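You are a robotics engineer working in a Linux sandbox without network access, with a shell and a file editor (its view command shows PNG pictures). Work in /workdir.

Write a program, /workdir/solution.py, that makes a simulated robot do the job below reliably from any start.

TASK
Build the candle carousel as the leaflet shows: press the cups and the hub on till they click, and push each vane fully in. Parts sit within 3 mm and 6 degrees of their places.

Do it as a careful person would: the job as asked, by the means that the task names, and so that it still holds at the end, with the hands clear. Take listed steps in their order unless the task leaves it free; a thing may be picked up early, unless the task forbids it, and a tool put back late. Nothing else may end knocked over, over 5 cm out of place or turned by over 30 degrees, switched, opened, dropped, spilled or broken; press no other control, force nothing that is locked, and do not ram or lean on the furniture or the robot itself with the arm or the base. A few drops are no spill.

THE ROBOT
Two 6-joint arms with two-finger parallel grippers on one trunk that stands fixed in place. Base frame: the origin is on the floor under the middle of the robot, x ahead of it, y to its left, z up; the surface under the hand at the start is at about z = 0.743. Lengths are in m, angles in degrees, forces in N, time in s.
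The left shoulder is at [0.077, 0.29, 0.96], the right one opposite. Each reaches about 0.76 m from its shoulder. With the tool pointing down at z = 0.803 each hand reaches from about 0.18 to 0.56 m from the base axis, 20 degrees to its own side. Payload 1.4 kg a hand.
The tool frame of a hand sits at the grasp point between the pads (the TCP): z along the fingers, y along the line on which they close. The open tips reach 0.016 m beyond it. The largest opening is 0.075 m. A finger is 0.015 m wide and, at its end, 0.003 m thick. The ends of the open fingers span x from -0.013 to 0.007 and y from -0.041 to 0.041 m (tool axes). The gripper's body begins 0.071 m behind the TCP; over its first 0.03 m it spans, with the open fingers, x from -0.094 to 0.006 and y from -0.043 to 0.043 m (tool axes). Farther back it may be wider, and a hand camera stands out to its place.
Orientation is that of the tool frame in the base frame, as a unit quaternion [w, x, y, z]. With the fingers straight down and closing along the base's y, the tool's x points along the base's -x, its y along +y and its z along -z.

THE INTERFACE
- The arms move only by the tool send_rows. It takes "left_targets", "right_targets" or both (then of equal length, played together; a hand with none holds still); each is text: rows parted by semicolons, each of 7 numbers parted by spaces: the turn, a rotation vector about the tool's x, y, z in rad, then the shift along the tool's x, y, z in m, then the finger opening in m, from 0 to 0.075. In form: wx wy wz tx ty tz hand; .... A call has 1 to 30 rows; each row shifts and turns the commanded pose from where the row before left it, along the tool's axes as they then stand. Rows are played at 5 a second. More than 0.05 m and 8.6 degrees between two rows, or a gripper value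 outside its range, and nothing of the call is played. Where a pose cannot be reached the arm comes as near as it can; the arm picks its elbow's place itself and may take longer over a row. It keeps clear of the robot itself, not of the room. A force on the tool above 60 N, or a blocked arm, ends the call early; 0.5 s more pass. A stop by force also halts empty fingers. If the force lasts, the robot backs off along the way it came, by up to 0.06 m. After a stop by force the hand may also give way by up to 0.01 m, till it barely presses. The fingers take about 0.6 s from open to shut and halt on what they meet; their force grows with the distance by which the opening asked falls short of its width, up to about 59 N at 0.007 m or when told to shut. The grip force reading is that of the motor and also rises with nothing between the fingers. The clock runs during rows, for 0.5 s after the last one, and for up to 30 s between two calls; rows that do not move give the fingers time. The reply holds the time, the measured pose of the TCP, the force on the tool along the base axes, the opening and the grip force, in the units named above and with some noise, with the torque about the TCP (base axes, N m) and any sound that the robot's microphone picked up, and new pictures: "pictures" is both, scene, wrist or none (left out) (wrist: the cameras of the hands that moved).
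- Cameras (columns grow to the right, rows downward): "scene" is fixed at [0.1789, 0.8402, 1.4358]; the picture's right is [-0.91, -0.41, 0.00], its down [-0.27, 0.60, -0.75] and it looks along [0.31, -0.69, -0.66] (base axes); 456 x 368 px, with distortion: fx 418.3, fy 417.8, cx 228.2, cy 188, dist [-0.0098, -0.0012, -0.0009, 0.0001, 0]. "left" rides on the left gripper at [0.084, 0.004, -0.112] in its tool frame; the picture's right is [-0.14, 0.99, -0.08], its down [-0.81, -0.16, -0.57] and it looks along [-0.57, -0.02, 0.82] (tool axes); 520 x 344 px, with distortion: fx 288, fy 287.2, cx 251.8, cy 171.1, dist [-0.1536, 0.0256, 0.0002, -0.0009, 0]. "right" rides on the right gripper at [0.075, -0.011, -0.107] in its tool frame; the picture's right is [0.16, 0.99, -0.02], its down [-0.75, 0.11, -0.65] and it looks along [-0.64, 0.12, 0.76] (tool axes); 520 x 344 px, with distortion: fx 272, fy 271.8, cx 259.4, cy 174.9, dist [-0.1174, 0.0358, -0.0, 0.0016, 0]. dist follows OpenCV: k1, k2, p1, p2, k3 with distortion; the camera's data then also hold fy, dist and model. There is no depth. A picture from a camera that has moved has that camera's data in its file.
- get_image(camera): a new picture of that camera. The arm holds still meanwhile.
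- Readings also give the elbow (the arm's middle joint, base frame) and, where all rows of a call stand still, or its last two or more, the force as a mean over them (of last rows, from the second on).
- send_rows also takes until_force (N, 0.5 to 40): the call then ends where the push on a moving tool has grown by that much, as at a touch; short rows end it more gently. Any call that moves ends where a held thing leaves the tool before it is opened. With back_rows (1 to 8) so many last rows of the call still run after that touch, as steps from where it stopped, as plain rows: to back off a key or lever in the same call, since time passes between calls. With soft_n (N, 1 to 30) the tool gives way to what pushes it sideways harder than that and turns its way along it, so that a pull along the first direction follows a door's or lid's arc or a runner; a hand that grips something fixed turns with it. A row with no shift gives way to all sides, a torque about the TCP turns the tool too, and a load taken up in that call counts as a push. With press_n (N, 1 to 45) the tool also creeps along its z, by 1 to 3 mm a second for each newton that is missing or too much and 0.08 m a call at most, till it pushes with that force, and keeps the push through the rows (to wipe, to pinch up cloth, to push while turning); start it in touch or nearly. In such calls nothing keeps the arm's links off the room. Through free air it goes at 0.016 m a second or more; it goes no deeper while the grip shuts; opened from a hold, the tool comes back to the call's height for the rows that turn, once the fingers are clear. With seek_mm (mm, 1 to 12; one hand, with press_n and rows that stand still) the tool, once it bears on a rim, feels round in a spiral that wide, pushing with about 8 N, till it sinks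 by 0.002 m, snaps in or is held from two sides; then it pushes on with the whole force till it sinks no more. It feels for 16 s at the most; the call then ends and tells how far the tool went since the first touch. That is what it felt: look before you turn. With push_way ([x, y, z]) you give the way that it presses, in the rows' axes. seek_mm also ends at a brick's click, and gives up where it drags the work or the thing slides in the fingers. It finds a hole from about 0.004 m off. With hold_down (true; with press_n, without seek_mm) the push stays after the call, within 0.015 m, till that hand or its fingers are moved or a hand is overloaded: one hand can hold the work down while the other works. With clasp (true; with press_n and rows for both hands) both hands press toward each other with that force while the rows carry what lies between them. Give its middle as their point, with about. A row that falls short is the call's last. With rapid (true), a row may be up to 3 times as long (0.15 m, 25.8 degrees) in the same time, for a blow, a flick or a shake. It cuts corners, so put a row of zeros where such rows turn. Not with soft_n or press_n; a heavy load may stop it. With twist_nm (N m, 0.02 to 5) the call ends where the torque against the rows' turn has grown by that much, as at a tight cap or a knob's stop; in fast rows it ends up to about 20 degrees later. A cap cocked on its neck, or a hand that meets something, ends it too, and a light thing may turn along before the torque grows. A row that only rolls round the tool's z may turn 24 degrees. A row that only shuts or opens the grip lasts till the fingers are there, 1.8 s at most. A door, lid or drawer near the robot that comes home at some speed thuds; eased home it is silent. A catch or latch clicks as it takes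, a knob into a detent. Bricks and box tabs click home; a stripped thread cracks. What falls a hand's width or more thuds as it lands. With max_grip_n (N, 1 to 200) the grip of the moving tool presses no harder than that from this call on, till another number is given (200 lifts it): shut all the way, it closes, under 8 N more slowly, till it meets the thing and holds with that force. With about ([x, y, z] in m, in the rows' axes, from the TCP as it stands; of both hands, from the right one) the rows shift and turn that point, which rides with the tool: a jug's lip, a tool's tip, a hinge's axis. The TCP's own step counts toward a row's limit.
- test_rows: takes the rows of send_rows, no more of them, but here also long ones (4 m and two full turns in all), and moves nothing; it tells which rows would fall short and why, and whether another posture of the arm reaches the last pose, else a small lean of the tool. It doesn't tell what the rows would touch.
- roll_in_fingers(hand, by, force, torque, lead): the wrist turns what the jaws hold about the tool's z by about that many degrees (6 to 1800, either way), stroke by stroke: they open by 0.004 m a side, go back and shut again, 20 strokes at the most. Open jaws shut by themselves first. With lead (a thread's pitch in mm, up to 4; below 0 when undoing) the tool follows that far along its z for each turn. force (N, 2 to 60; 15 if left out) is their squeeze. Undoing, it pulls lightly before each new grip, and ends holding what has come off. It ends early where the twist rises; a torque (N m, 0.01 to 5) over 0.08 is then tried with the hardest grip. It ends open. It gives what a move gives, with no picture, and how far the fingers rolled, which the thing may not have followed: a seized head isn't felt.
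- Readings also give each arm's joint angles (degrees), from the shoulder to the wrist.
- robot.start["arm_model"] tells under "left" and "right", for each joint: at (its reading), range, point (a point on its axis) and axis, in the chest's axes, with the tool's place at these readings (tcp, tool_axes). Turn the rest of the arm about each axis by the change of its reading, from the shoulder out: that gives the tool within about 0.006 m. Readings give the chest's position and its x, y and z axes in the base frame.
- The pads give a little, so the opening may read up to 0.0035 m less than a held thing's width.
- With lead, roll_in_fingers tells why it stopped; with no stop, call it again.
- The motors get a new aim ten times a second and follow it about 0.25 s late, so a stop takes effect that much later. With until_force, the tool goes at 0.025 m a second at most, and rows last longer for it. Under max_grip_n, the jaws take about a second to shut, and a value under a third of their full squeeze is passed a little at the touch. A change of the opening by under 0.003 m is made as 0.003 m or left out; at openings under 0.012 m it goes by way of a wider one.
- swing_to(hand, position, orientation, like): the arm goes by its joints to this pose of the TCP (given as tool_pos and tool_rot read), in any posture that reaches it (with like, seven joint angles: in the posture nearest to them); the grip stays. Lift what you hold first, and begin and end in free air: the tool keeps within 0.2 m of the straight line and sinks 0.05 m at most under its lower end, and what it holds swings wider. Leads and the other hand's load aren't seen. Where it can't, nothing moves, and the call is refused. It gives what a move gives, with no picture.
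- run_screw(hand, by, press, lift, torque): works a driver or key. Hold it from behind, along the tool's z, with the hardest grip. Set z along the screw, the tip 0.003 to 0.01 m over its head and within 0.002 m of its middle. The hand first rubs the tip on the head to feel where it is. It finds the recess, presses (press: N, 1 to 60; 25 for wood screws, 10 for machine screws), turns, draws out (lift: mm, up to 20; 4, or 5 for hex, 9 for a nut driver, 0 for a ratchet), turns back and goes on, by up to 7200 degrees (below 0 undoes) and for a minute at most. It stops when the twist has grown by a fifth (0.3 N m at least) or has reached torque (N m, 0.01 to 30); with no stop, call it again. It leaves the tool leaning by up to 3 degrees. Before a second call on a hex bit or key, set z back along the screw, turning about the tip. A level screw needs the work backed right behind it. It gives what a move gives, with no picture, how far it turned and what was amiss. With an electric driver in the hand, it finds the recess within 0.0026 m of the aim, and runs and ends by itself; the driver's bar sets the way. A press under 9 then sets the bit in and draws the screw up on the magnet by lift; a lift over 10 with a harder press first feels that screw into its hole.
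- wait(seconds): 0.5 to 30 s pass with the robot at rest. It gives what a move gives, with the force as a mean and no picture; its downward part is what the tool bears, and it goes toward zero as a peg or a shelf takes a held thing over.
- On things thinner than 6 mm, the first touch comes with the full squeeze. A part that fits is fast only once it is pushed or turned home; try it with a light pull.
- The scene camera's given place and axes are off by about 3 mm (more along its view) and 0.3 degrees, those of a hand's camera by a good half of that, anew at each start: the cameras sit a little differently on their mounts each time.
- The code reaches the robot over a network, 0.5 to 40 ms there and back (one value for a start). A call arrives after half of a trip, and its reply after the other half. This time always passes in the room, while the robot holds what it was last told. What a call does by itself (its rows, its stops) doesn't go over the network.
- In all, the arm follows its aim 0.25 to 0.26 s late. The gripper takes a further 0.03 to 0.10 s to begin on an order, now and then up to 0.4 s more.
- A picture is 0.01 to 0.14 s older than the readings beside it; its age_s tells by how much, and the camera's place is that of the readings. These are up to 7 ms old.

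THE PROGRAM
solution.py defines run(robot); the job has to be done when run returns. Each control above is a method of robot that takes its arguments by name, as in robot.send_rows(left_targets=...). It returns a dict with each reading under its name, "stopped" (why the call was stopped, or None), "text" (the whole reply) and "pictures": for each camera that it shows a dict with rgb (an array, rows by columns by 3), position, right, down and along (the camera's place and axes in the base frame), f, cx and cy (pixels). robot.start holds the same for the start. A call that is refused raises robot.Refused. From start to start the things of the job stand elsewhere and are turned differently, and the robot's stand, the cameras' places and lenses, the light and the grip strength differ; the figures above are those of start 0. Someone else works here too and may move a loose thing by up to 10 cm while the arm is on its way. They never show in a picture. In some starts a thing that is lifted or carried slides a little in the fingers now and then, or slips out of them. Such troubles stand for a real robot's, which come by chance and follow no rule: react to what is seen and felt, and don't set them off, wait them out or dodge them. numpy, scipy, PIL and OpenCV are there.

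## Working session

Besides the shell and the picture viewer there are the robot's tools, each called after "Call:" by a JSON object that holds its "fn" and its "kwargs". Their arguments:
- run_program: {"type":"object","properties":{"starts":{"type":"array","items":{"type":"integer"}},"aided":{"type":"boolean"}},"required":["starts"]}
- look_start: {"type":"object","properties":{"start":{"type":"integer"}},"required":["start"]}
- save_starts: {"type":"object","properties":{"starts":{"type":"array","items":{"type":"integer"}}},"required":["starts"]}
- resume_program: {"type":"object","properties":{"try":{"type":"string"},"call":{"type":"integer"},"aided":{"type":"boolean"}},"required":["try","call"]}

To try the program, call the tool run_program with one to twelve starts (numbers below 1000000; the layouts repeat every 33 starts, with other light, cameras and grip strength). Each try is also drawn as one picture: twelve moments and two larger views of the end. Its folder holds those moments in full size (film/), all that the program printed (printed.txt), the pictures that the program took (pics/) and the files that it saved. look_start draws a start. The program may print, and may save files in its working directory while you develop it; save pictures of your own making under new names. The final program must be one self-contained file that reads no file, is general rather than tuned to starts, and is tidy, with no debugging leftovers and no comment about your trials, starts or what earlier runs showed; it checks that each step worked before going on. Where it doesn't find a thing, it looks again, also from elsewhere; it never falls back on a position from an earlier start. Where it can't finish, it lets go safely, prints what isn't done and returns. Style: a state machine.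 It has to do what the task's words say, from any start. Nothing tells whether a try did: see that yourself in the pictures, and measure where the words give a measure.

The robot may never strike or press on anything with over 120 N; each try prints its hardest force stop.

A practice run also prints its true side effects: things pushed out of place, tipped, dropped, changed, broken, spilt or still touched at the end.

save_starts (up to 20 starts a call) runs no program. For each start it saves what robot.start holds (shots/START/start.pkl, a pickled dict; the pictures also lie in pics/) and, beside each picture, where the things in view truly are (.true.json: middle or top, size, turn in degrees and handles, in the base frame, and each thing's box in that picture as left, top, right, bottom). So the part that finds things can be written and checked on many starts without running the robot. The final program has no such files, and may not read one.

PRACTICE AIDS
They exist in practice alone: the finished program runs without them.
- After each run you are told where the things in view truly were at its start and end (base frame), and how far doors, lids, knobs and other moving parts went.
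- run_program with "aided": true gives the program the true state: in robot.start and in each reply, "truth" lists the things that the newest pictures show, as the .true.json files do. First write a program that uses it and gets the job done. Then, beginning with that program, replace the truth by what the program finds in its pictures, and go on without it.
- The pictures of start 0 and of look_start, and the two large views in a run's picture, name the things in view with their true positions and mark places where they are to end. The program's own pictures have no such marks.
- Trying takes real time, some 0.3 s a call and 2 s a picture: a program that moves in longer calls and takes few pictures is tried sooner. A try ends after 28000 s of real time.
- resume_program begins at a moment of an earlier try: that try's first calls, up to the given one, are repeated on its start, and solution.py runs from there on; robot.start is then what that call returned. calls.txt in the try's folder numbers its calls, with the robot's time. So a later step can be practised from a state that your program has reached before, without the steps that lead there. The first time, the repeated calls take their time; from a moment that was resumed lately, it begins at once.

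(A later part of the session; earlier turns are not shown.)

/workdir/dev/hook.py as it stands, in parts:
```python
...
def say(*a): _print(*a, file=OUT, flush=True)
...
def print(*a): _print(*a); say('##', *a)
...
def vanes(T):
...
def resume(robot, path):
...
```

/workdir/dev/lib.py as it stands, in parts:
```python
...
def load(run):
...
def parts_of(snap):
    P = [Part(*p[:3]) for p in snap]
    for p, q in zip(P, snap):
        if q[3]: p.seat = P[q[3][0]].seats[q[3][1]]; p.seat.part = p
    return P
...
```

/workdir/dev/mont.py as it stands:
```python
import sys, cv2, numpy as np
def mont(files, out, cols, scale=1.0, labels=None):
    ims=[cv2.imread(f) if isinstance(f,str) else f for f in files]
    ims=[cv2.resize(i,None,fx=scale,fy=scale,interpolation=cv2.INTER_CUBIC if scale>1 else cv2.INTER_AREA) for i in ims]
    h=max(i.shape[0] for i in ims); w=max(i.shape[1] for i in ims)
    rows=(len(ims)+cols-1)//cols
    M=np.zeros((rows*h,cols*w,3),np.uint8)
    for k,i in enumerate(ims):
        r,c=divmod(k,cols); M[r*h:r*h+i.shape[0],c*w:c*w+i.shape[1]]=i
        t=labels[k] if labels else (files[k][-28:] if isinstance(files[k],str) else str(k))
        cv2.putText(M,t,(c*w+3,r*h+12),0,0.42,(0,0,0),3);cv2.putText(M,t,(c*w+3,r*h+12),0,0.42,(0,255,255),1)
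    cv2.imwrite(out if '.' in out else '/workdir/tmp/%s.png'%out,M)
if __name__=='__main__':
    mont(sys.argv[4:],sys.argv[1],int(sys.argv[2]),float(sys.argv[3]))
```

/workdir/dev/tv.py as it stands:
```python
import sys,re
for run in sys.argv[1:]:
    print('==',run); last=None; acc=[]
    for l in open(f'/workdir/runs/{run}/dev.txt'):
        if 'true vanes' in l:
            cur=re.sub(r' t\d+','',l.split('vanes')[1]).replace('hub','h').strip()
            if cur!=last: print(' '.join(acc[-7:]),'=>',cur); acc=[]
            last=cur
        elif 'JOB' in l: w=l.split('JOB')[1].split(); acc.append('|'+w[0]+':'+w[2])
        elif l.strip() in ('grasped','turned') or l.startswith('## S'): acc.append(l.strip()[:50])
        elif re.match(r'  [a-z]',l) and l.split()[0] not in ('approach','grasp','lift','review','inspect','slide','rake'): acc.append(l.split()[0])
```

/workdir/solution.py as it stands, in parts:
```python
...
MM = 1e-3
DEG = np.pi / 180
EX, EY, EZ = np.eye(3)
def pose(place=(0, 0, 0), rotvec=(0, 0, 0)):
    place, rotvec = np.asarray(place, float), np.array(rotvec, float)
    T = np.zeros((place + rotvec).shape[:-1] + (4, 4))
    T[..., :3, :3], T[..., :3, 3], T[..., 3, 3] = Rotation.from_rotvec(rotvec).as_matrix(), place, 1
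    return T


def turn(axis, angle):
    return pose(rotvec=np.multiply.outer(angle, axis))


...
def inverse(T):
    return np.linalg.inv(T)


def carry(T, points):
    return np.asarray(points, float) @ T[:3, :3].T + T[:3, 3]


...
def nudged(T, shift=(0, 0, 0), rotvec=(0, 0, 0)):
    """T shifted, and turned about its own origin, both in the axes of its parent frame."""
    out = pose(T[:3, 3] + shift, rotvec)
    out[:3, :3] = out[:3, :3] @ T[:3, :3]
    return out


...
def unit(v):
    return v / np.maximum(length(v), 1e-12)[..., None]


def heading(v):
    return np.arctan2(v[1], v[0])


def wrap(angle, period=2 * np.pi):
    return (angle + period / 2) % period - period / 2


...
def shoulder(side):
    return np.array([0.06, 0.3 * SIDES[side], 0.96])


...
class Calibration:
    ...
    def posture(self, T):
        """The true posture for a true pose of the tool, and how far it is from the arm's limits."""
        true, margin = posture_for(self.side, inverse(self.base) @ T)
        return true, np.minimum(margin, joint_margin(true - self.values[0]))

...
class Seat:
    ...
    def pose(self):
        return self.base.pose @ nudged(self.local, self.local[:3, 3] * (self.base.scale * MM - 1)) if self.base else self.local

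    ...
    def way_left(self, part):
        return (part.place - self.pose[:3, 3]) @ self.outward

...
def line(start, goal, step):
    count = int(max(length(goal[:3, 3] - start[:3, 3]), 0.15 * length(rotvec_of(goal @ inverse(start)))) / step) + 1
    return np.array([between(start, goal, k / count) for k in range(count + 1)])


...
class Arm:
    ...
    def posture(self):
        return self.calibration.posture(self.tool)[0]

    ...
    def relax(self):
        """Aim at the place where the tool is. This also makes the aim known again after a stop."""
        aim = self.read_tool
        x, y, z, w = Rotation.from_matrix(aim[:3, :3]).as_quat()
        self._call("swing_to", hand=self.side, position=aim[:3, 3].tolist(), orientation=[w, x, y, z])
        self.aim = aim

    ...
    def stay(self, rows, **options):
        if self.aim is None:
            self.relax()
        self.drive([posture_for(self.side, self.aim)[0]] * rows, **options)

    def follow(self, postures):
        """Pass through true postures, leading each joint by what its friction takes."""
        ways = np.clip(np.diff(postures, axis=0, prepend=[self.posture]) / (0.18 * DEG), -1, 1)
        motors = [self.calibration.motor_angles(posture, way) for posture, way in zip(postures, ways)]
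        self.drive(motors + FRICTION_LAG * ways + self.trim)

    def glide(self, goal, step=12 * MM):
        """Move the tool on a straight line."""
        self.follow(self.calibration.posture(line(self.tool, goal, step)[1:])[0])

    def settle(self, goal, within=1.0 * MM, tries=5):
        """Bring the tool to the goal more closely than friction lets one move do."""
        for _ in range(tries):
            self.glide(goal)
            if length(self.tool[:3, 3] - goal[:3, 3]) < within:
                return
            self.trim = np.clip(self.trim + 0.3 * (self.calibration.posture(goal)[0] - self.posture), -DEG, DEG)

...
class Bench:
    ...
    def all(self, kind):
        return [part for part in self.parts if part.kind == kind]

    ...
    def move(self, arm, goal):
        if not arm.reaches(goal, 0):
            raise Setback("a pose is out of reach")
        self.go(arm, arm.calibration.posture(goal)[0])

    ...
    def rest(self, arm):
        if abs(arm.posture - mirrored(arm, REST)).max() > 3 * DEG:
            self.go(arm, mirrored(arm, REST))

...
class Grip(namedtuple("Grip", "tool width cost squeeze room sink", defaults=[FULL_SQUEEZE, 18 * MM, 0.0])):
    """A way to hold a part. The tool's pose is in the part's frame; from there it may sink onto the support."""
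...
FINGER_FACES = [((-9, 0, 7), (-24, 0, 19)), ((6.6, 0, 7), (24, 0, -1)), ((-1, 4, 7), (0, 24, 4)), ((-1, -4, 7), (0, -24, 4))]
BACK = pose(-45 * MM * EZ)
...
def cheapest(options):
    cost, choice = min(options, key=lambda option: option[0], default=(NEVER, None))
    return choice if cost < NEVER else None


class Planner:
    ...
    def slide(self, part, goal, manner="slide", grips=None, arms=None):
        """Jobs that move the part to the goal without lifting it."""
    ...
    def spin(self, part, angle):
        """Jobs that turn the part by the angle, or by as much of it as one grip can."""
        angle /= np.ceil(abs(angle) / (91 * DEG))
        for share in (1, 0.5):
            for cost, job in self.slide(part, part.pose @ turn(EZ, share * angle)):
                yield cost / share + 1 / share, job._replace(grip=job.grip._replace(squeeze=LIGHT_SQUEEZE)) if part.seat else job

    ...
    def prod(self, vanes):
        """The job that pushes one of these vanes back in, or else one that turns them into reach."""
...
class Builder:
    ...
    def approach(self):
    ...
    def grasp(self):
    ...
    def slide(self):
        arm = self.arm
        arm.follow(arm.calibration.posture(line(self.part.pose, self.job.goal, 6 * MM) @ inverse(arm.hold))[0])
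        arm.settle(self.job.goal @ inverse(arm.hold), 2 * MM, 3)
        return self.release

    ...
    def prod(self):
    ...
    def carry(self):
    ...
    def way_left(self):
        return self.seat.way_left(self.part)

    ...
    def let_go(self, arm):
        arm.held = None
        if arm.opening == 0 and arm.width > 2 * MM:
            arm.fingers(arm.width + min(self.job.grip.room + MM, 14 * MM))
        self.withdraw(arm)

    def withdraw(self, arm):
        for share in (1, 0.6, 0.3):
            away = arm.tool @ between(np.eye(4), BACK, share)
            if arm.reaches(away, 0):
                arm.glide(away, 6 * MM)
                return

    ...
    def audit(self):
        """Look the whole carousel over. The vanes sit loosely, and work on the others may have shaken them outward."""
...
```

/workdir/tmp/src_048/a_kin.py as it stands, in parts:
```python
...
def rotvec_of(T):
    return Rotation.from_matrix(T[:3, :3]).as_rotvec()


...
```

```bash
cd /workdir && cat > dev/x4.py <<'EOF'

def peek(A, tag):
    T = A.robot.get_image(camera='scene').get('truth'); T = T.get('things') if isinstance(T, dict) else T
    say('   ..', tag, A.force, *[(t['name'], t['centre'], t['yaw']) for t in T if 'spindle' in t['name'] or 'hub' in t['name']]); vanes(T)
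def near(b, A):
    hub = b.bench.all('hub')[0]
    return sorted(b.bench.all('vane'), key=lambda v: -v.seat.outward @ unit(shoulder(A.side) - hub.place))
def one(b, vane, step=1.5, dwell=0, over=5, each=False):
    B = b.bench; job = b.planner.prod([vane]); A = job.arm
    if job.manner != 'prod': return
    say('PROD', A.side, heading(vane.seat.outward) / DEG, 'step', step, 'over', over, 'left', vane.seat.way_left(vane) / MM)
    start = vane.pose @ job.grip.tool; B.rest(A.other); A.opening = 0.0; B.move(A, start @ BACK); A.settle(start, 2 * MM); peek(A, 'start')
    way = 0.6 * EZ - vane.seat.outward; goal = job.goal + (over - 5) * MM * way
    if dwell: A.stay(dwell); peek(A, 'dwelt near')
    if each:
        for T in line(A.tool, nudged(start, goal), 3 * MM)[1:]:
            A.follow(A.calibration.posture(T[None])[0]); peek(A, 'step %.1f' % ((T - start)[:3, 3] @ vane.seat.outward / MM))
    else: A.glide(nudged(start, goal), step * MM); peek(A, 'pushed')
    if dwell: A.stay(dwell); peek(A, 'dwelt pushed'); A.stay(dwell); peek(A, 'dwelt pushed')
    A.glide(nudged(start, goal + 15 * MM * vane.seat.outward), step * MM); peek(A, 'back')
    if dwell: A.stay(dwell); peek(A, 'dwelt back')
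    b.withdraw(A); peek(A, 'withdrawn')
def run(robot):
    b = resume(robot, '048_start106/state_1736.pkl'); B = b.bench; B.check = lambda: None; L, R = B.arms; hub = B.all('hub')[0]
    peek(L, 'begin'); say(L.robot.get_image(camera='scene').get('truth')); L.stay(30); peek(L, 'idle')
    V = near(b, L); W = near(b, R)
    for f in (lambda: one(b, V[0], dwell=30), lambda: one(b, V[1], each=True), lambda: one(b, W[0], step=10), lambda: one(b, W[1], step=0.5), lambda: one(b, V[2], step=30)):
        try: f()
        except Setback as e: say(e); L.relax(); R.relax()
    B.rest(L); B.rest(R); b.audit()
    job = cheapest((c, j) for c, j in b.planner.spin(hub, 60 * DEG)); b.job, b.arm, b.part, b.seat = job, job.arm, hub, None; A = job.arm
    b.approach(); peek(A, 'free'); b.grasp(); peek(A, 'gripped'); A.stay(30); peek(A, 'held 6 s'); b.slide(); peek(A, 'turned'); b.let_go(A); peek(A, 'released')
EOF
cat src/*.py dev/hook.py dev/x4.py > solution.py
```

```text
(no output)
```

Call:
{"fn": "resume_program", "kwargs": {"try": "048_start106", "call": 1736, "aided": true}}

```text
start 106: the program ran to its end; ended at 2497 s after 112 calls; force stops 0; side effects: none; picture: runs/049_start106/film.png
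truly, at the start (base frame, m): carousel foot middle [0.471, 0.018, 0.767], turned -75.0 degrees; carousel spindle middle [0.524, -0.269, 0.829], turned -46.0 degrees; little fir middle [0.498, -0.163, 0.761], turned 50.0 degrees; little fir middle [0.378, -0.345, 0.761], turned -170.0 degrees; little fir middle [0.326, 0.527, 0.761], turned 172.0 degrees; red candle middle [0.327, -0.41, 0.764], turned -50.0 degrees; red candle middle [0.388, 0.47, 0.764], turned -146.0 degrees; red candle middle [0.607, -0.053, 0.764], turned 76.0 degrees; red candle middle [0.646, 0.476, 0.764], turned -123.0 degrees; fan vane middle [0.452, 0.338, 0.748], turned -81.0 degrees; fan vane middle [0.51, 0.347, 0.748], turned -81.0 degrees; fan vane middle [0.568, 0.356, 0.748], turned -81.0 degrees; fan vane middle [0.473, 0.205, 0.748], turned -81.0 degrees; fan vane middle [0.531, 0.214, 0.748], turned -81.0 degrees; fan vane middle [0.59, 0.224, 0.748], turned -81.0 degrees; candle cup middle [0.217, -0.313, 0.745], turned 142.0 degrees
truly, at the end (base frame, m): carousel foot middle [0.357, -0.049, 0.767], turned -56.0 degrees; carousel spindle middle [0.357, -0.05, 0.851], turned -59.0 degrees; little fir middle [0.393, -0.069, 0.792], turned -154.0 degrees; red candle middle [0.44, -0.066, 0.794], turned 32.0 degrees; red candle middle [0.341, -0.132, 0.794], turned 132.0 degrees; red candle middle [0.374, 0.034, 0.794], turned 97.0 degrees; fan vane middle [0.34, -0.11, 0.946], turned -106.0 degrees; fan vane middle [0.401, -0.095, 0.946], turned -46.0 degrees; fan vane middle [0.291, -0.066, 0.945], turned -166.0 degrees; fan vane middle [0.378, 0.02, 0.943], turned 73.0 degrees; fan vane middle [0.312, -0.002, 0.945], turned 134.0 degrees; fan vane middle [0.426, -0.033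, 0.944], turned 14.0 degrees; candle cup middle [0.274, -0.033, 0.762], turned -107.0 degrees; candle cup middle [0.374, 0.034, 0.762], turned -54.0 degrees; candle cup middle [0.441, -0.066, 0.762], turned 172.0 degrees; candle cup middle [0.341, -0.133, 0.762], turned -84.0 degrees
```

```bash
cd /workdir; grep -v "fit " runs/049_start106/dev.txt | cut -c1-230
```

```text
   .. begin [ 1.  -0.6  1.4] ('carousel spindle', [0.357, -0.049, 0.851], -116.0)
      true vanes t0  -164:8.4 -103:1.6 -44:7.3 17:8.2 76:5.5 137:1.7
[{'name': 'carousel foot', 'centre': [0.357, -0.049, 0.767], 'size': [0.212, 0.212, 0.07], 'yaw': -56.0, 'tilt': 0, 'foot_top_z': [0.732, 0.802]}, {'name': 'carousel spindle', 'centre': [0.357, -0.049, 0.851], 'size': [0.114, 0.11
   .. idle [ 0.2 -0.2  0.2] ('carousel spindle', [0.357, -0.049, 0.851], -116.0)
      true vanes t2315  -164:8.4 -103:1.6 -44:7.3 17:8.2 76:5.5 137:1.7
PROD left 137.0336472440467 step 1.5 over 5 left 2.3687460651802374
   .. start [-0.2 -0.3  1.8] ('carousel spindle', [0.357, -0.049, 0.851], -116.0)
      true vanes t2327  -164:8.4 -103:1.6 -44:7.3 17:8.2 76:5.5 137:1.7
   .. dwelt near [-0.4 -0.3  0.9] ('carousel spindle', [0.357, -0.049, 0.851], -116.0)
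      true vanes t2333  -164:8.4 -103:1.6 -44:7.3 17:8.2 76:5.5 137:1.7
   .. pushed [-3.   2.2 -2.3] ('carousel spindle', [0.358, -0.05, 0.851], -117.0)
      true vanes t2336  -164:8.9 -104:1.1 -44:7.6 16:9.0 76:5.3 136:0.6
   .. dwelt pushed [-1.7  1.7 -0.8] ('carousel spindle', [0.358, -0.05, 0.851], -117.0)
      true vanes t2343  -164:8.7 -104:0.5 -44:7.5 16:8.5 76:6.9 136:0.7
   .. dwelt pushed [-1.8  1.6 -1. ] ('carousel spindle', [0.358, -0.05, 0.851], -117.0)
      true vanes t2349  -164:9.0 -104:0.5 -45:7.2 16:8.2 76:7.1 136:1.0
   .. back [ 1.6 -0.4  0.5] ('carousel spindle', [0.357, -0.049, 0.851], -117.0)
      true vanes t2351  -165:8.9 -104:0.9 -44:8.1 16:9.0 76:6.7 136:0.8
   .. dwelt back [ 1.4 -1.3  0.5] ('carousel spindle', [0.357, -0.049, 0.851], -117.0)
      true vanes t2358  -165:8.9 -104:0.9 -44:8.1 16:9.0 76:6.7 136:0.8
   .. withdrawn [ 0.1  1.  -1.4] ('carousel spindle', [0.357, -0.049, 0.851], -117.0)
      true vanes t2360  -165:8.9 -104:0.9 -44:8.1 16:9.0 76:6.7 136:0.8
PROD left 77.03885798921446 step 1.5 over 5 left 6.349495860203946
   .. start [0.2 0.6 1.2] ('carousel spindle', [0.357, -0.049, 0.851], -117.0)
      true vanes t2367  -165:8.9 -104:0.9 -44:8.1 16:9.0 76:6.7 136:0.8
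   .. step -3.2 [-2.1  0.6 -1.1] ('carousel spindle', [0.357, -0.049, 0.851], -117.0)
      true vanes t2367  -165:8.9 -104:0.9 -44:8.1 16:9.0 76:6.7 136:0.8
   .. step -5.5 [-4.5  2.6 -2.4] ('carousel spindle', [0.357, -0.049, 0.851], -117.0)
      true vanes t2368  -165:8.9 -104:0.9 -44:8.1 16:9.0 76:6.7 136:0.8
   .. step -7.8 [ 1.4 -1.7 -0.1] ('carousel spindle', [0.357, -0.049, 0.851], -117.0)
      true vanes t2369  -165:8.9 -104:0.9 -44:8.1 16:9.0 76:6.7 136:0.8
   .. step -10.1 [-7.   3.4 -2.2] ('carousel spindle', [0.357, -0.05, 0.851], -117.0)
      true vanes t2370  -164:9.3 -104:1.3 -44:7.5 16:8.6 76:7.3 136:1.4
   .. step -12.4 [1.4 0.2 0.7] ('carousel spindle', [0.357, -0.05, 0.851], -117.0)
      true vanes t2370  -164:9.1 -104:1.1 -44:8.1 16:8.8 76:6.5 136:1.5
   .. step -14.7 [-1.9  1.2 -0.1] ('carousel spindle', [0.357, -0.05, 0.851], -117.0)
      true vanes t2371  -165:9.5 -104:1.0 -45:7.7 15:9.1 76:4.7 135:2.7
   .. step -17.0 [-0.8  1.8 -0.7] ('carousel spindle', [0.357, -0.05, 0.851], -118.0)
      true vanes t2372  -165:9.0 -105:0.6 -45:7.4 15:9.3 75:2.5 135:2.9
   .. step -19.3 [-3.6  2.3 -1.1] ('carousel spindle', [0.357, -0.051, 0.851], -118.0)
      true vanes t2373  -166:9.9 -105:0.9 -45:7.6 14:9.2 74:0.2 135:2.7
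   .. back [ 2.2 -0.7  0.5] ('carousel spindle', [0.357, -0.049, 0.851], -118.0)
      true vanes t2375  -166:10.0 -105:1.1 -46:7.7 14:9.0 75:1.0 134:3.3
   .. withdrawn [-0.5 -1.  -1.9] ('carousel spindle', [0.357, -0.049, 0.851], -118.0)
      true vanes t2377  -166:10.0 -105:1.1 -46:7.7 14:9.0 75:1.0 134:3.3
PROD left -162.95785373819837 step 10 over 5 left 9.943546013606653
   .. start [-0.4 -0.8  1.2] ('carousel spindle', [0.357, -0.049, 0.851], -118.0)
      true vanes t2382  -166:10.0 -105:1.1 -46:7.7 14:9.0 75:1.0 134:3.3
   .. pushed [-1.3  0.7 -0.7] ('carousel spindle', [0.358, -0.049, 0.851], -118.0)
      true vanes t2383  -166:4.0 -105:0.9 -46:7.5 14:10.0 75:1.2 134:3.6
   .. back [ 3.3 -7.5  1.9] ('carousel spindle', [0.357, -0.049, 0.851], -119.0)
      true vanes t2384  -166:3.2 -106:1.3 -46:7.4 14:9.5 74:1.0 134:4.3
   .. withdrawn [ 0.1 -0.2 -1.9] ('carousel spindle', [0.357, -0.049, 0.851], -119.0)
      true vanes t2386  -166:3.2 -106:1.3 -46:7.4 14:9.5 74:1.0 134:4.3
PROD right -102.96114201078554 step 0.5 over 5 left 2.3627892712912506
   .. start [ 1.1 -0.4  1.1] ('carousel spindle', [0.357, -0.049, 0.851], -119.0)
      true vanes t2396  -166:3.2 -106:1.3 -46:7.4 14:9.5 74:1.0 134:4.3
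   .. pushed [-2.8 -3.1 -1.3] ('carousel spindle', [0.357, -0.048, 0.851], -119.0)
      true vanes t2405  -166:4.9 -106:0.5 -46:7.8 14:9.8 74:2.8 134:5.4
   .. back [2.9 1.  1.4] ('carousel spindle', [0.357, -0.05, 0.851], -119.0)
      true vanes t2410  -166:5.5 -106:0.9 -46:7.6 14:10.1 74:3.7 133:5.6
   .. withdrawn [4.4 1.6 1.2] ('carousel spindle', [0.357, -0.05, 0.851], -119.0)
      true vanes t2412  -166:5.5 -106:0.9 -46:7.6 14:10.1 74:3.7 133:5.6
PROD left -162.95785373819837 step 30 over 5 left 9.943546013606653
   .. start [ 0.3 -0.3  2.3] ('carousel spindle', [0.357, -0.05, 0.851], -119.0)
      true vanes t2422  -166:5.5 -106:0.9 -46:7.6 14:10.1 74:3.7 133:5.6
   .. pushed [ 1.6 -5.6  2.4] ('carousel spindle', [0.358, -0.049, 0.851], -119.0)
      true vanes t2423  -167:0.6 -106:0.3 -46:8.3 13:9.7 74:3.5 134:5.6
   .. back [ 1.2 -0.8 -0.5] ('carousel spindle', [0.357, -0.049, 0.851], -119.0)
      true vanes t2424  -167:1.3 -107:0.7 -47:8.0 13:10.0 73:3.5 133:6.0
   .. withdrawn [ 0.2  0.9 -1.3] ('carousel spindle', [0.357, -0.049, 0.851], -119.0)
      true vanes t2426  -167:1.3 -107:0.7 -47:8.0 13:10.0 73:3.5 133:6.0
      true vanes t2438  -167:1.3 -107:0.7 -47:8.0 13:10.0 73:3.5 133:6.0
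      true vanes t2441  -167:1.3 -107:0.7 -47:8.0 13:10.0 73:3.5 133:6.0
      true vanes t2452  -167:1.3 -107:0.7 -47:8.0 13:10.0 73:3.5 133:6.0
      true vanes t2458  -167:1.3 -107:0.7 -47:8.0 13:10.0 73:3.5 133:6.0
      turn spindle -3.5
      turn hub -3.0
  audit t2458 c57 [ 2.3  2.  14.1  9.1  7.2  4.8][-166. -106.   14.  -46.  134.   74.]
      true vanes t2473  -167:1.3 -107:0.7 -47:8.0 13:10.0 73:3.5 133:6.0
      true vanes t2475  -167:1.3 -107:0.7 -47:8.0 13:10.0 73:3.5 133:6.0
  approach t2476 c65 miss [-0.   0.4 -0.8]
   .. free [1.  0.3 1.9] ('carousel spindle', [0.357, -0.049, 0.851], -119.0)
      true vanes t2476  -167:1.3 -107:0.7 -47:8.0 13:10.0 73:3.5 133:6.0
  grasp t2480 c66 width 20.0 of 20.7
   .. gripped [-0.7  0.7  0.5] ('carousel spindle', [0.358, -0.049, 0.851], -119.0)
      true vanes t2480  -166:1.3 -106:1.1 -46:8.6 14:10.4 74:4.4 134:6.0
   .. held 6 s [-0.9  0.8  0.1] ('carousel spindle', [0.358, -0.049, 0.851], -119.0)
      true vanes t2486  -166:1.3 -106:1.1 -46:8.6 14:10.4 74:4.4 134:6.0
  slide t2493 c69 
   .. turned [-1.8  3.  -0.4] ('carousel spindle', [0.358, -0.049, 0.851], -59.0)
      true vanes t2493  -166:6.8 -106:1.2 -46:1.3 14:7.9 74:9.6 134:4.1
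   .. released [ 0.   1.9 -2.1] ('carousel spindle', [0.357, -0.05, 0.851], -59.0)
      true vanes t2497  -166:6.9 -106:1.2 -46:1.0 14:8.7 74:11.0 134:4.4
```

```bash
cd /workdir && cat > dev/x4.py <<'EOF'

def truths(A):
    T = A.robot.get_image(camera='scene').get('truth'); return T.get('things') if isinstance(T, dict) else T
def one(b, vane, step, over, slope, run=8):
    global prods_of
    B = b.bench; PAR.update(over=over, slope=slope, run=run); job = b.planner.prod([vane]); A = job.arm
    if job.manner != 'prod': return
    say('PROD', A.side, '%.0f' % (heading(vane.seat.outward) / DEG), 'left %.1f' % (vane.seat.way_left(vane) / MM))
    start = vane.pose @ job.grip.tool; B.rest(A.other); A.opening = 0.0; B.move(A, start @ BACK); A.settle(start, 2 * MM)
    A.glide(nudged(start, job.goal), step * MM)
    A.glide(nudged(start, job.goal + 15 * MM * vane.seat.outward), step * MM)
    b.withdraw(A); vanes(truths(A))
PAR = {}
def prods_of(vane):
    seat, run_up = vane.seat, vane.seat.way_left(vane) + PAR['run'] * MM
    way = PAR['slope'] * EZ - seat.outward
    start = pose(carry(seat.pose, 0.1 * vane.scale * EX) - 3 * MM * EZ - run_up * way, EZ * heading(seat.outward)) @ turn(EY, 4 * DEG)
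    prods = []
    for (point, normal), roll in itertools.product(FINGER_FACES, np.arange(-75, 46, 15) * DEG):
        face, across = pose(np.multiply(point, MM)), unit(np.cross(EZ, normal))
        face[:3, :3] = np.c_[-unit(np.array(normal)), across, unit(np.cross(across, normal))]
        prods.append(Grip(inverse(vane.pose) @ start @ turn(EX, -roll) @ inverse(face), 0.0, (roll + 0.2) ** 2, room=0.0))
    return prods, (run_up + PAR['over'] * MM) * way
def run(robot):
    b = resume(robot, '048_start106/state_1736.pkl'); B = b.bench; B.check = lambda: None; L, R = B.arms; hub = B.all('hub')[0]
    vanes(truths(L))
    for step, over, slope in [(40, 7, 0.6), (40, 7, 0.6), (40, 5, 0.3), (40, 5, 0.3), (40, 8, 0.15)]:
        say('ROUND', step, over, slope)
        for v in sorted(B.all('vane'), key=lambda v: wrap(heading(v.seat.outward) - 45 * DEG)):
            try: one(b, v, step, over, slope)
            except Setback as e: say(e); L.relax(); R.relax()
        b.audit()
EOF
cat src/*.py dev/hook.py dev/x4.py > solution.py
```

```text
(no output)
```

Call:
{"fn": "resume_program", "kwargs": {"try": "048_start106", "call": 1736, "aided": true}}

```text
start 106: the program ran to its end; ended at 2729 s after 256 calls; force stops 0; side effects: none; picture: runs/050_start106/film.png
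truly, at the start (base frame, m): carousel foot middle [0.471, 0.018, 0.767], turned -75.0 degrees; carousel spindle middle [0.524, -0.269, 0.829], turned -46.0 degrees; little fir middle [0.498, -0.163, 0.761], turned 50.0 degrees; little fir middle [0.378, -0.345, 0.761], turned -170.0 degrees; little fir middle [0.326, 0.527, 0.761], turned 172.0 degrees; red candle middle [0.327, -0.41, 0.764], turned -50.0 degrees; red candle middle [0.388, 0.47, 0.764], turned -146.0 degrees; red candle middle [0.607, -0.053, 0.764], turned 76.0 degrees; red candle middle [0.646, 0.476, 0.764], turned -123.0 degrees; fan vane middle [0.452, 0.338, 0.748], turned -81.0 degrees; fan vane middle [0.51, 0.347, 0.748], turned -81.0 degrees; fan vane middle [0.568, 0.356, 0.748], turned -81.0 degrees; fan vane middle [0.473, 0.205, 0.748], turned -81.0 degrees; fan vane middle [0.531, 0.214, 0.748], turned -81.0 degrees; fan vane middle [0.59, 0.224, 0.748], turned -81.0 degrees; candle cup middle [0.217, -0.313, 0.745], turned 142.0 degrees
truly, at the end (base frame, m): carousel foot middle [0.357, -0.049, 0.767], turned -56.0 degrees; carousel spindle middle [0.357, -0.049, 0.851], turned -128.0 degrees; little fir middle [0.324, -0.025, 0.792], turned -2.0 degrees; little fir middle [0.352, -0.09, 0.792], turned 138.0 degrees; little fir middle [0.394, -0.034, 0.792], turned -73.0 degrees; red candle middle [0.44, -0.066, 0.794], turned 32.0 degrees; red candle middle [0.341, -0.132, 0.794], turned 132.0 degrees; red candle middle [0.373, 0.034, 0.794], turned 97.0 degrees; red candle middle [0.274, -0.033, 0.794], turned 151.0 degrees; fan vane middle [0.294, -0.055, 0.946], turned -175.0 degrees; fan vane middle [0.331, -0.106, 0.946], turned -115.0 degrees; fan vane middle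 [0.32, 0.002, 0.946], turned 125.0 degrees; fan vane middle [0.421, -0.044, 0.946], turned 5.0 degrees; fan vane middle [0.384, 0.009, 0.946], turned 65.0 degrees; fan vane middle [0.395, -0.103, 0.945], turned -55.0 degrees; candle cup middle [0.274, -0.033, 0.762], turned -107.0 degrees
```

```bash
cd /workdir; grep -v "fit \|turn " runs/050_start106/dev.txt | sed 's/true vanes t[0-9]*//' | uniq | cut -c1-230
```

```text
        -164:8.4 -103:1.6 -44:7.3 17:8.2 76:5.5 137:1.7
ROUND 40 7 0.6
PROD right -103 left 2.4
        -163:8.6 -103:0.0 -43:6.7 16:8.9 77:6.2 136:2.2
PROD right -43 left 8.5
        -164:8.5 -103:0.6 -44:1.3 16:8.7 77:5.6 136:2.6
PROD left 17 left 12.3
        -164:9.2 -104:1.0 -44:1.8 16:0.7 76:5.5 136:3.6
PROD left 77 left 6.3
        -165:9.2 -104:1.2 -44:3.1 16:1.4 76:1.4 136:3.7
PROD left 137 left 2.4
        -165:8.7 -105:1.6 -45:3.6 15:2.6 75:1.2 135:0.4
PROD left -163 left 9.9
        -165:1.2 -106:1.4 -45:4.0 15:2.6 74:1.9 135:2.0
  audit t2391 c46 [2.5 1.9 6.  5.1 3.3 3. ][-165.1 -105.2   14.9  -45.2  134.8   74.8]
ROUND 40 7 0.6
PROD right -105 left 1.9
        -166:1.3 -105:0.9 -46:4.4 15:3.5 75:2.2 135:2.4
PROD right -45 left 5.1
        -166:2.9 -106:1.2 -46:1.0 14:3.5 73:2.6 134:3.0
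PROD left 15 left 6.0
        -167:2.3 -106:0.2 -47:2.1 13:1.7 73:3.7 134:4.1
PROD left 75 left 3.0
        -167:3.4 -107:0.7 -47:2.2 13:1.6 73:1.5 133:4.6
PROD left 135 left 3.3
        -168:4.2 -108:1.1 -48:3.0 12:2.3 72:1.8 132:1.1
PROD left -165 left 2.5
        -168:1.0 -108:1.1 -48:3.7 12:3.3 72:1.7 132:1.8
  audit t2475 c90 [2.4 1.9 6.3 5.1 3.2 3.3][-167.8 -107.8   12.2  -47.8  132.2   72.2]
ROUND 40 5 0.3
PROD right -108 left 1.9
        -168:2.0 -108:0.7 -48:4.3 12:3.5 72:2.1 132:2.0
PROD right -48 left 5.1
        -169:1.9 -109:1.1 -49:1.5 11:4.3 71:3.3 131:2.8
PROD left 12 left 6.3
        -169:3.2 -109:0.6 -49:1.5 11:0.9 71:3.2 131:3.5
PROD left 72 left 3.3
        -169:3.9 -109:0.9 -50:2.7 11:2.0 71:0.7 130:3.9
PROD left 132 left 3.2
        -170:4.8 -110:0.9 -50:3.2 10:2.0 70:1.4 130:1.3
PROD left -168 left 2.4
        -170:1.3 -110:0.7 -50:4.1 10:3.3 70:2.5 130:2.5
  audit t2560 c134 [2.7 2.  7.3 5.1 3.8 3.3][-169.5 -109.5   10.5  -49.5  130.5   70.5]
ROUND 40 5 0.3
PROD right -109 left 2.0
        -170:2.5 -110:0.9 -50:4.8 10:4.0 70:2.3 130:2.5
PROD right -49 left 5.1
        -170:2.9 -110:1.0 -50:1.6 10:4.6 70:2.6 130:3.6
PROD left 11 left 7.3
        -171:3.8 -110:0.9 -50:1.7 9:1.6 70:3.6 130:3.6
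PROD left 71 left 3.3
        -171:3.7 -111:1.5 -51:2.7 9:1.6 69:0.5 129:4.1
PROD left 131 left 3.8
        -172:4.2 -113:1.1 -52:2.9 7:2.6 68:1.1 127:1.4
PROD left -169 left 2.7
        -172:0.8 -113:0.6 -52:3.7 7:4.1 68:2.6 128:2.0
  audit t2642 c178 [2.7 2.2 6.8 5.1 3.8 3.4][-171.9 -111.9    8.1  -51.9  128.1   68.1]
ROUND 40 8 0.15
PROD right -112 left 2.2
        -172:2.0 -113:0.6 -53:4.2 8:3.8 67:2.9 127:3.1
PROD right -52 left 5.1
        -173:1.9 -113:0.9 -53:0.9 7:4.7 67:2.6 127:2.8
PROD left 8 left 6.8
        -173:3.3 -113:1.0 -53:1.4 7:1.3 67:3.9 126:4.7
PROD left 68 left 3.4
        -175:3.7 -115:1.1 -55:2.2 5:1.5 66:0.8 125:4.3
PROD left 128 left 3.8
        -175:4.7 -115:1.2 -55:3.6 5:2.5 66:0.8 125:0.7
PROD left -172 left 2.7
        -175:1.5 -115:0.4 -55:3.9 5:2.7 65:2.9 126:1.8
  audit t2729 c223 [2.5 2.1 5.3 5.1 3.5 3.5][-174.4 -114.4    5.6  -54.4  125.6   65.6]
```

```bash
cd /workdir/dev && python tv.py 048_start106 048_start100 048_start99 048_start104 | cut -c1-200
```

```text
== 048_start106
insert press release |carry:vane carry sight align => -179:17.4
insert_vane back_out sight align => -178:11.4
 => -178:-0.6
 => -179:-0.7
insert_vane release => -178:1.4
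|slide:hub release => -133:1.3
|carry:vane carry sight => -133:1.3 168:23.3
 => -133:1.3 167:22.5
align => -133:1.3 167:12.1
 => -131:2.1 168:-1.2
insert_vane release => -133:3.5 167:0.9
|rake:vane release |slide:hub release => -162:1.3 -102:3.9
|carry:vane carry sight align => -165:2.6 -104:4.3 137:12.6
 => -164:3.9 -104:5.3 136:-0.1
insert_vane release => -164:4.8 -105:5.5 135:0.6
audit |slide:hub release => -164:1.7 -104:6.5 -45:6.2
|carry:vane carry sight align => -166:4.6 -107:6.8 -46:4.3 133:21.6
 => -166:5.5 -107:6.9 -46:4.4 133:21.5
 => -166:6.1 -107:7.5 -46:3.7 134:22.2
 => -165:7.0 -107:8.0 -46:4.9 134:21.7
insert_vane back_out => -164:4.8 -104:7.5 -44:6.9
sight align => -165:4.4 -105:7.3 -45:6.7 135:16.4
 => -166:5.1 -105:8.3 -46:7.5 134:0.7
 => -166:6.0 -105:8.4 -46:7.6 134:0.6
insert_vane release => -166:6.0 -106:8.4 -46:6.6 134:1.6
audit |prod:vane prod |prod:vane prod => -168:7.0 -108:3.4 -48:1.1 132:0.2
audit |prod:vane prod => -169:0.7 -109:4.3 -49:2.2 131:1.4
audit |slide:hub release => -169:0.7 -109:2.1 -50:5.8 11:3.2
|carry:vane carry sight align => -170:0.1 -110:2.8 -49:6.3 10:4.4 130:13.7
 => -171:-0.4 -110:4.1 -50:8.1 10:5.8 130:-0.1
insert_vane release => -171:0.9 -111:5.4 -51:7.8 9:5.3 129:1.0
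audit |prod:vane prod => -172:1.2 -112:5.9 -52:1.3 8:5.7 128:2.2
audit |prod:vane prod => -174:1.6 -114:6.7 -55:2.6 6:0.8 125:5.4
audit |rake:vane release |slide:hub release => -161:5.1 -100:0.5 -40:6.6 19:4.1 80:1.1
|carry:vane carry sight align => -161:6.1 -101:1.1 -41:5.9 19:4.7 78:2.1 139:15.4
 => -162:6.3 -102:0.3 -42:6.9 18:6.9 78:4.3 139:7.2
insert_vane back_out => -162:8.1 -102:1.2 -42:6.3 18:6.1 78:3.3
sight align => -162:8.2 -103:0.9 -42:6.6 18:7.9 77:3.9 138:11.0
 => -163:8.0 -102:0.7 -43:7.2 18:8.1 77:4.1 137:11.0
 => -163:8.9 -103:1.3 -43:7.4 17:7.6 77:4.9 137:0.9
insert_vane release => -164:8.4 -103:1.6 -44:7.3 17:8.2 76:5.5 137:1.7
prod |prod:vane prod |prod:vane prod |prod:vane prod => -169:7.8 -109:0.6 -49:5.5 11:3.2 71:1.9 131:4.5
prod |prod:vane prod |prod:vane prod |prod:vane prod => -176:7.7 -116:0.0 -56:4.7 4:9.2 64:2.8 124:5.3
prod |prod:vane prod |prod:vane prod |prod:vane prod => -122:0.7 -63:5.3 -2:0.9 57:1.9 118:4.2 177:7.9
prod |prod:vane prod |prod:vane prod |prod:vane prod => -129:0.6 -69:6.0 -10:0.9 51:2.5 111:4.3 170:7.6
== 048_start100
insert press release |carry:vane carry sight align => 177:17.6
back_out sight align insert_vane back_out sight align => 178:17.5
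insert_vane back_out sight align => 179:13.5
 => 179:-0.5
insert_vane release => 178:1.5
|carry:vane carry sight align => -121:18.8 178:0.5
insert_vane back_out => 179:1.5
sight align => -121:13.9 179:1.5
 => -121:-0.5 178:0.5
insert_vane release => -120:0.3 180:1.5
|rake:vane release |slide:hub release => -150:2.5 -90:0.5
|carry:vane carry sight align => -149:3.1 -90:2.5 150:17.8
insert_vane back_out => -150:3.4 -91:1.5
sight align => -150:3.4 -91:1.5 150:12.0
 => -150:2.5 -90:1.5 149:-0.5
insert_vane release => -152:2.5 -91:0.5 148:1.3
## Setback in 'audit': a candle is not where it wa recover search |slide:hub release => -166:2.4 -106:5.3 -46:0.9
|carry:vane carry sight align => -165:1.6 -105:6.0 -46:1.6
insert_vane back_out => -166:2.6 -106:6.3 -46:0.9
sight align => -166:1.7 -106:5.8 -46:1.4 134:13.2
 => -166:2.2 -106:5.4 -46:1.2 134:0.7
insert_vane release ## Setback in 'audit': a candle is not where it wa recover search |slide:hub release => -166:2.7 -106:3.4 -46:9.4 14:1.1
|carry:vane carry sight align => -167:1.7 -107:2.8 -47:9.4 13:1.8 133:13.7
 => -167:2.1 -107:3.3 -47:9.4 13:2.2 133:0.3
insert_vane release => -167:2.5 -107:2.8 -47:10.1 13:1.7 133:1.1
## Setback in 'audit': a candle is not where it wa recover search |prod:vane prod => -166:2.3 -106:3.0 -47:5.9 14:1.5 134:0.9
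## Setback in 'audit': a candle is not where it wa recover search |rake:vane release |slide:hub release => -166:3.5 -106:3.3 -46:3.8 14:10.4 74:2.0
|carry:vane carry sight align => -166:3.1 -107:3.5 -46:4.1 14:9.9 73:2.1 134:14.7
 => -166:2.9 -105:3.4 -46:4.5 14:10.4 74:2.6 134:0.9
insert_vane release ## Setback in 'audit': a candle is not where it wa recover search |prod:vane prod => -166:2.6 -106:3.6 -46:4.7 14:6.5 74:2.6 134:0.7
== 048_start99
align insert press release |carry:vane carry sight => -170:22.1
align => -169:12.1
 => -168:-0.8
insert_vane release => -169:0.9
|carry:vane carry sight align => -168:1.1 132:12.8
 => -167:0.4 132:-0.6
insert_vane release => -169:0.9 132:0.8
|slide:hub release => 117:1.7 176:0.9
|carry:vane carry sight => -123:21.5 117:1.7 176:0.9
 => -124:22.7 117:1.7 176:0.9
align => -123:12.9 116:1.3 176:0.9
 => -123:5.7 116:2.2 175:1.0
insert_vane back_out => 116:1.3 176:0.9
sight => -123:22.4 116:1.3 176:0.9
align => -123:11.6 117:1.7 176:0.9
 => -122:5.2 116:1.3 176:0.9
 => -122:5.2 117:1.7 176:0.9
insert_vane back_out => 117:1.7 177:0.8
sight => 91:1.8 150:2.3
 => 89:1.8 150:0.0
 => 90:0.8 151:0.9
 => 92:0.8 152:-0.0
align => 90:0.8 151:-0.5
insert_vane back_out => 90:1.8 149:0.5
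sight => 112:1.5 173:0.3
## Setback in 'align': left hand out of reach, app recover back_out => 113:0.9 174:0.2
carry => 115:1.8 175:1.0
|carry:vane ## Setback in 'grasp': the fingers did not close o recover search |carry:vane carry sight => -124:22.1 115:1.8 175:1.0
align => -123:12.1 115:0.8 175:1.0
 => -123:-0.1 116:1.3 176:-0.1
insert_vane release => -123:0.7 117:1.7 177:0.8
audit |slide:hub release => 57:2.1 117:0.8 177:0.8
|carry:vane carry sight align => -122:13.0 58:2.4 117:1.5 178:1.2
 => -122:1.0 58:1.6 118:1.6 178:2.1
insert_vane release => -122:0.8 58:1.9 118:0.8 178:1.9
audit |slide:hub release => -1:1.4 59:0.9 119:2.1 179:1.2
|carry:vane carry sight align => -179:1.0 -120:19.0 0:1.5 61:0.3 120:1.9
 => -179:0.7 -119:18.9 0:1.8 61:1.3 120:3.1
insert_vane back_out => -179:0.6 0:1.9 61:1.3 120:3.0
sight align => -179:0.0 -119:18.1 1:1.5 61:0.8 121:2.9
insert_vane back_out => -179:1.2 1:1.3 61:0.7 121:3.0
sight => -179:0.9 -119:21.6 1:1.6 61:0.8 121:2.8
align => -179:0.9 -119:19.4 1:1.7 61:0.8 121:2.8
insert_vane back_out => -179:0.7 1:1.8 61:1.1 121:3.4
sight align => -178:0.6 -119:17.9 2:2.0 61:0.4 121:3.1
 => -178:0.1 -119:17.6 2:2.5 61:1.6 121:3.5
insert_vane back_out => -178:0.9 2:1.7 62:0.5 122:4.0
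carry set_down release |carry:vane => h -178:0.9 2:1.7 62:0.5 122:4.0
 => -178:0.9 2:1.7 62:0.5 122:4.0
carry sight align => -178:1.8 -118:19.2 2:0.8 62:-0.1 122:3.8
 => -178:0.7 -118:18.4 2:0.9 62:0.7 122:4.4
insert_vane back_out => -178:0.9 2:1.7 62:0.5 122:4.0
sight align => -178:0.5 -118:17.4 2:2.2 62:0.8 121:4.3
insert_vane back_out => -178:1.2 2:1.4 62:0.2 122:4.9
sight align => -178:1.1 -118:18.4 2:1.5 62:0.3 122:4.8
insert_vane back_out => -178:0.8 2:1.8 61:0.6 122:5.4
sight align => -178:0.3 -118:17.6 2:2.4 62:0.7 122:4.5
insert_vane back_out => -178:0.6 2:2.1 63:1.3 122:5.4
carry set_down release |carry:vane carry sight align => -178:0.4 -118:18.5 2:1.3 62:0.7 122:6.0
insert_vane back_out => -177:0.7 3:2.0 63:1.0 123:5.8
sight align => -178:0.9 -118:15.2 2:1.8 62:0.3 122:5.6
 => -178:0.7 -118:15.2 2:1.9 63:1.2 122:5.4
 => -177:1.3 -117:0.6 3:1.4 63:0.6 123:6.8
insert_vane release => -177:0.8 -117:0.0 3:1.9 64:0.8 123:7.4
audit |slide:hub release => -71:1.3 -11:0.6 49:6.3 109:1.0 169:1.2
|carry:vane carry sight => -132:22.3 -71:1.6 -11:1.0 49:6.3 109:0.7 169:0.9
align => -129:18.2 -70:1.9 -9:0.6 50:6.5 111:0.6 170:0.7
insert_vane back_out => -70:1.2 -10:0.7 51:7.1 110:1.2 171:1.6
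sight => -129:22.0 -70:1.0 -9:0.5 51:7.1 110:1.5 170:1.8
align => -129:12.0 -70:1.4 -9:0.7 50:7.1 111:1.4 171:1.4
 => -129:12.0 -69:1.6 -9:0.9 51:6.4 111:1.2 171:1.2
 => -130:2.9 -70:2.0 -9:1.1 50:6.8 111:0.8 170:1.2
insert_vane release => -129:2.6 -69:2.0 -9:0.5 51:7.3 111:0.7 171:1.7
audit |prod:vane prod |prod:vane prod |prod:vane prod => -131:1.3 -70:0.9 -10:0.5 50:2.7 110:1.2 170:1.0
audit |prod:vane prod |prod:vane prod => -131:1.6 -72:0.8 -11:0.7 48:0.8 109:1.2 169:1.1
audit |prod:vane prod => -132:0.8 -72:1.0 -12:1.1 48:0.8 108:1.0 168:1.1
audit |prod:vane prod |prod:vane prod => -132:1.5 -72:0.7 -13:1.3 48:1.5 108:0.7 167:1.3
== 048_start104
align insert press release |carry:vane carry sight => -163:24.4
align => -162:18.3
insert_vane back_out sight align => -162:12.3
 => -162:-0.3
insert_vane release => -161:1.9
|rake:vane release |carry:vane carry sight => -161:1.9 139:23.2
align => -161:1.9 138:11.8
 => -162:2.8 138:1.2
insert_vane release => -162:4.7 139:3.4
|rake:vane release |slide:hub release => 108:4.7 169:4.9
|carry:vane carry sight => -131:23.2 108:4.7 169:4.9
align => -132:13.3 108:7.0 169:4.9
 => -131:0.6 108:8.9 169:4.9
insert_vane release => -131:2.0 108:9.2 169:6.9
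audit |prod:vane prod => -132:3.3 107:3.5 167:7.3
audit |prod:vane prod => -133:4.0 106:7.3 167:2.2
audit |slide:hub release => 47:7.5 108:2.5 167:4.1
|carry:vane carry sight => -132:24.4 48:7.0 108:2.7 168:4.8
 => -132:23.3 48:7.3 108:2.6 168:4.5
align => -132:12.9 48:8.6 108:3.1 168:3.9
 => -131:1.9 49:9.1 109:4.2 168:4.9
 => -131:1.8 49:9.2 109:4.3 168:5.9
insert_vane release => -131:1.4 48:10.2 109:4.7 168:4.9
audit |prod:vane prod => -132:7.1 48:3.1 108:5.8 168:5.4
audit |rake:vane release |slide:hub release => -10:3.2 49:6.3 110:6.0 169:7.2
```

```bash
cd /workdir/dev && cat > _q.py <<'EOF'
from lib import *
for f in ['048_start106/state_1736.pkl','048_start106/state_1791.pkl','048_start106/state_1840.pkl','048_start106/state_1888.pkl', sorted(glob.glob('../runs/048_start99/state_*'), key=lambda p: int(p.split('_')[-1][:-4]))[-1][8:]]:
    S = pickle.load(open('/workdir/runs/' + f, 'rb')); P = parts_of(S['parts']); print(f, S['scale'])
    hub = [p for p in P if p.kind == 'hub'][0]; print('hub', hub.place * 1000, hub.pose[:2, 2] / DEG)
    for v in sorted([p for p in P if p.kind == 'vane'], key=lambda v: heading(v.pose[:3, 0])):
        D = inverse(v.seat.pose) @ v.pose; print('  %.0f' % (heading(v.pose[:3, 0]) / DEG), D[:3, 3] * 1000, rotvec_of(D) / DEG, 'slope %.1f' % (v.pose[2, 0] / DEG))
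EOF
OMP_NUM_THREADS=1 python _q.py; grep -m1 "'name': 'carousel foot'" ../runs/049_start106/dev.txt | tr '}' '\n'
```

```text
048_start106/state_1736.pkl 0.9399553769852868
hub [358.18 -47.96 934.27] [-1.05  0.17]
  -164 [9.94 0.29 0.14] [-0.13  2.22 -2.95] slope -4.5
  -104 [ 2.36  0.4  -0.39] [-0.57  1.03 -1.96] slope -2.0
  -43 [8.46 0.03 1.51] [ 0.61  3.55 -2.83] slope -3.6
  17 [12.31 -0.84 -0.19] [ 1.35  3.05 -2.77] slope -3.1
  76 [6.35 0.29 0.36] [ 0.38  2.31 -2.45] slope -3.2
  137 [2.37 0.11 0.16] [ 0.61  1.16 -1.23] slope -2.5
048_start106/state_1791.pkl 0.9399553769852868
hub [358.51 -48.2  934.46] [-1.06  0.15]
  -170 [9.57 0.29 0.22] [-0.05  1.91 -2.97] slope -4.3
  -110 [2.01 0.36 0.19] [-0.76  1.16 -2.04] slope -2.3
  -49 [ 5.81 -0.09  1.83] [ 1.26  3.02 -2.43] slope -3.1
  10 [ 8.26 -0.29 -0.48] [ 1.36  1.94 -2.51] slope -2.0
  71 [3.44 0.05 0.53] [ 0.14  1.98 -1.92] slope -2.5
  131 [ 7.41 -0.06  0.28] [ 0.51  1.68 -2.01] slope -3.3
048_start106/state_1840.pkl 0.9399553769852868
hub [358.53 -48.6  934.44] [-1.16  0.15]
  -177 [9.11 0.61 0.6 ] [-0.11  1.9  -3.21] slope -4.5
  -117 [ 2.17 -0.06  0.38] [-0.59  1.14 -1.97] slope -2.4
  -57 [ 6.1   0.47 -0.6 ] [ 0.04  1.42 -3.05] slope -2.2
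  4 [10.34 -1.42 -0.44] [ 2.62  2.74 -2.29] slope -2.4
  63 [3.82 0.6  0.32] [ 1.59  1.95 -2.79] slope -2.8
  123 [ 6.93 -0.2   0.28] [ 0.49  1.42 -2.  ] slope -3.1
048_start106/state_1888.pkl 0.9399553769852868
hub [358.43 -48.53 934.54] [-1.1   0.21]
  -123 [2.06 0.28 0.08] [-0.85  1.39 -1.67] slope -2.5
  -64 [ 6.89  0.64 -0.55] [ 2.84  1.58 -2.56] slope -2.1
  -2 [ 2.44 -0.63  0.22] [ 0.22  2.49 -1.12] slope -1.6
  57 [ 3.71 -0.02  0.31] [ 0.86  2.14 -1.63] slope -2.3
  117 [6.   0.09 0.14] [ 0.48  1.64 -1.78] slope -3.1
  177 [8.94 0.29 0.46] [ 0.12  2.23 -2.43] slope -4.3
048_start99/state_2046.pkl 0.9485450071169929
hub [449.99  55.38 946.1 ] [-0.34 -0.02]
  -133 [2.41 0.11 0.07] [-0.44  1.07 -1.77] slope -2.1
  -74 [ 2.02  1.37 -0.6 ] [ 0.44  0.54 -2.84] slope -2.0
  -12 [1.76 0.03 0.36] [-0.06  1.8  -1.93] slope -2.3
  48 [1.91 0.29 0.6 ] [ 0.76  1.83 -2.06] slope -2.4
  108 [ 1.98 -0.43  0.23] [ 0.23  1.31 -1.56] slope -2.0
  167 [2.02 0.22 0.23] [ 0.36  1.12 -1.96] slope -2.4
[{'name': 'carousel foot', 'centre': [0.357, -0.049, 0.767], 'size': [0.212, 0.212, 0.07], 'yaw': -56.0, 'tilt': 0, 'foot_top_z': [0.732, 0.802]
, {'name': 'carousel spindle', 'centre': [0.357, -0.049, 0.851], 'size': [0.114, 0.114, 0.194], 'yaw': -116.0, 'tilt': 0, 'foot_top_z': [0.754, 0.948]
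, {'name': 'little fir', 'centre': [0.321, -0.032, 0.792], 'size': [0.027, 0.027, 0.059], 'yaw': 9.0, 'tilt': 0, 'foot_top_z': [0.763, 0.821]
, {'name': 'little fir', 'centre': [0.36, -0.09, 0.792], 'size': [0.027, 0.027, 0.059], 'yaw': 149.0, 'tilt': 0, 'foot_top_z': [0.763, 0.821]
, {'name': 'little fir', 'centre': [0.391, -0.026, 0.792], 'size': [0.027, 0.027, 0.059], 'yaw': -62.0, 'tilt': 0, 'foot_top_z': [0.763, 0.821]
, {'name': 'red candle', 'centre': [0.44, -0.066, 0.794], 'size': [0.017, 0.017, 0.064], 'yaw': 32.0, 'tilt': 0, 'foot_top_z': [0.762, 0.826]
, {'name': 'red candle', 'centre': [0.341, -0.132, 0.794], 'size': [0.017, 0.017, 0.064], 'yaw': 132.0, 'tilt': 0, 'foot_top_z': [0.762, 0.826]
, {'name': 'red candle', 'centre': [0.374, 0.034, 0.794], 'size': [0.017, 0.017, 0.064], 'yaw': 97.0, 'tilt': 0, 'foot_top_z': [0.762, 0.826]
, {'name': 'red candle', 'centre': [0.274, -0.033, 0.794], 'size': [0.017, 0.017, 0.064], 'yaw': 151.0, 'tilt': 0, 'foot_top_z': [0.762, 0.826]
, {'name': 'fan vane', 'centre': [0.29, -0.069, 0.944], 'size': [0.094, 0.042, 0.004], 'yaw': -164.0, 'tilt': 35, 'foot_top_z': [0.927, 0.961]
, {'name': 'fan vane', 'centre': [0.343, -0.111, 0.946], 'size': [0.094, 0.042, 0.004], 'yaw': -103.0, 'tilt': 35, 'foot_top_z': [0.93, 0.961]
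, {'name': 'fan vane', 'centre': [0.311, -0.006, 0.946], 'size': [0.094, 0.042, 0.004], 'yaw': 137.0, 'tilt': 35, 'foot_top_z': [0.93, 0.961]
, {'name': 'fan vane', 'centre': [0.424, -0.029, 0.944], 'size': [0.094, 0.042, 0.004], 'yaw': 16.0, 'tilt': 35, 'foot_top_z': [0.928, 0.961]
, {'name': 'fan vane', 'centre': [0.373, 0.016, 0.945], 'size': [0.094, 0.042, 0.004], 'yaw': 77.0, 'tilt': 35, 'foot_top_z': [0.929, 0.961]
, {'name': 'fan vane', 'centre': [0.407, -0.097, 0.945], 'size': [0.094, 0.042, 0.004], 'yaw': -44.0, 'tilt': 35, 'foot_top_z': [0.928, 0.961]
, {'name': 'candle cup', 'centre': [0.274, -0.033, 0.762], 'size': [0.034, 0.034, 0.026], 'yaw': -107.0, 'tilt': 0, 'foot_top_z': [0.749, 0.775]
]
```

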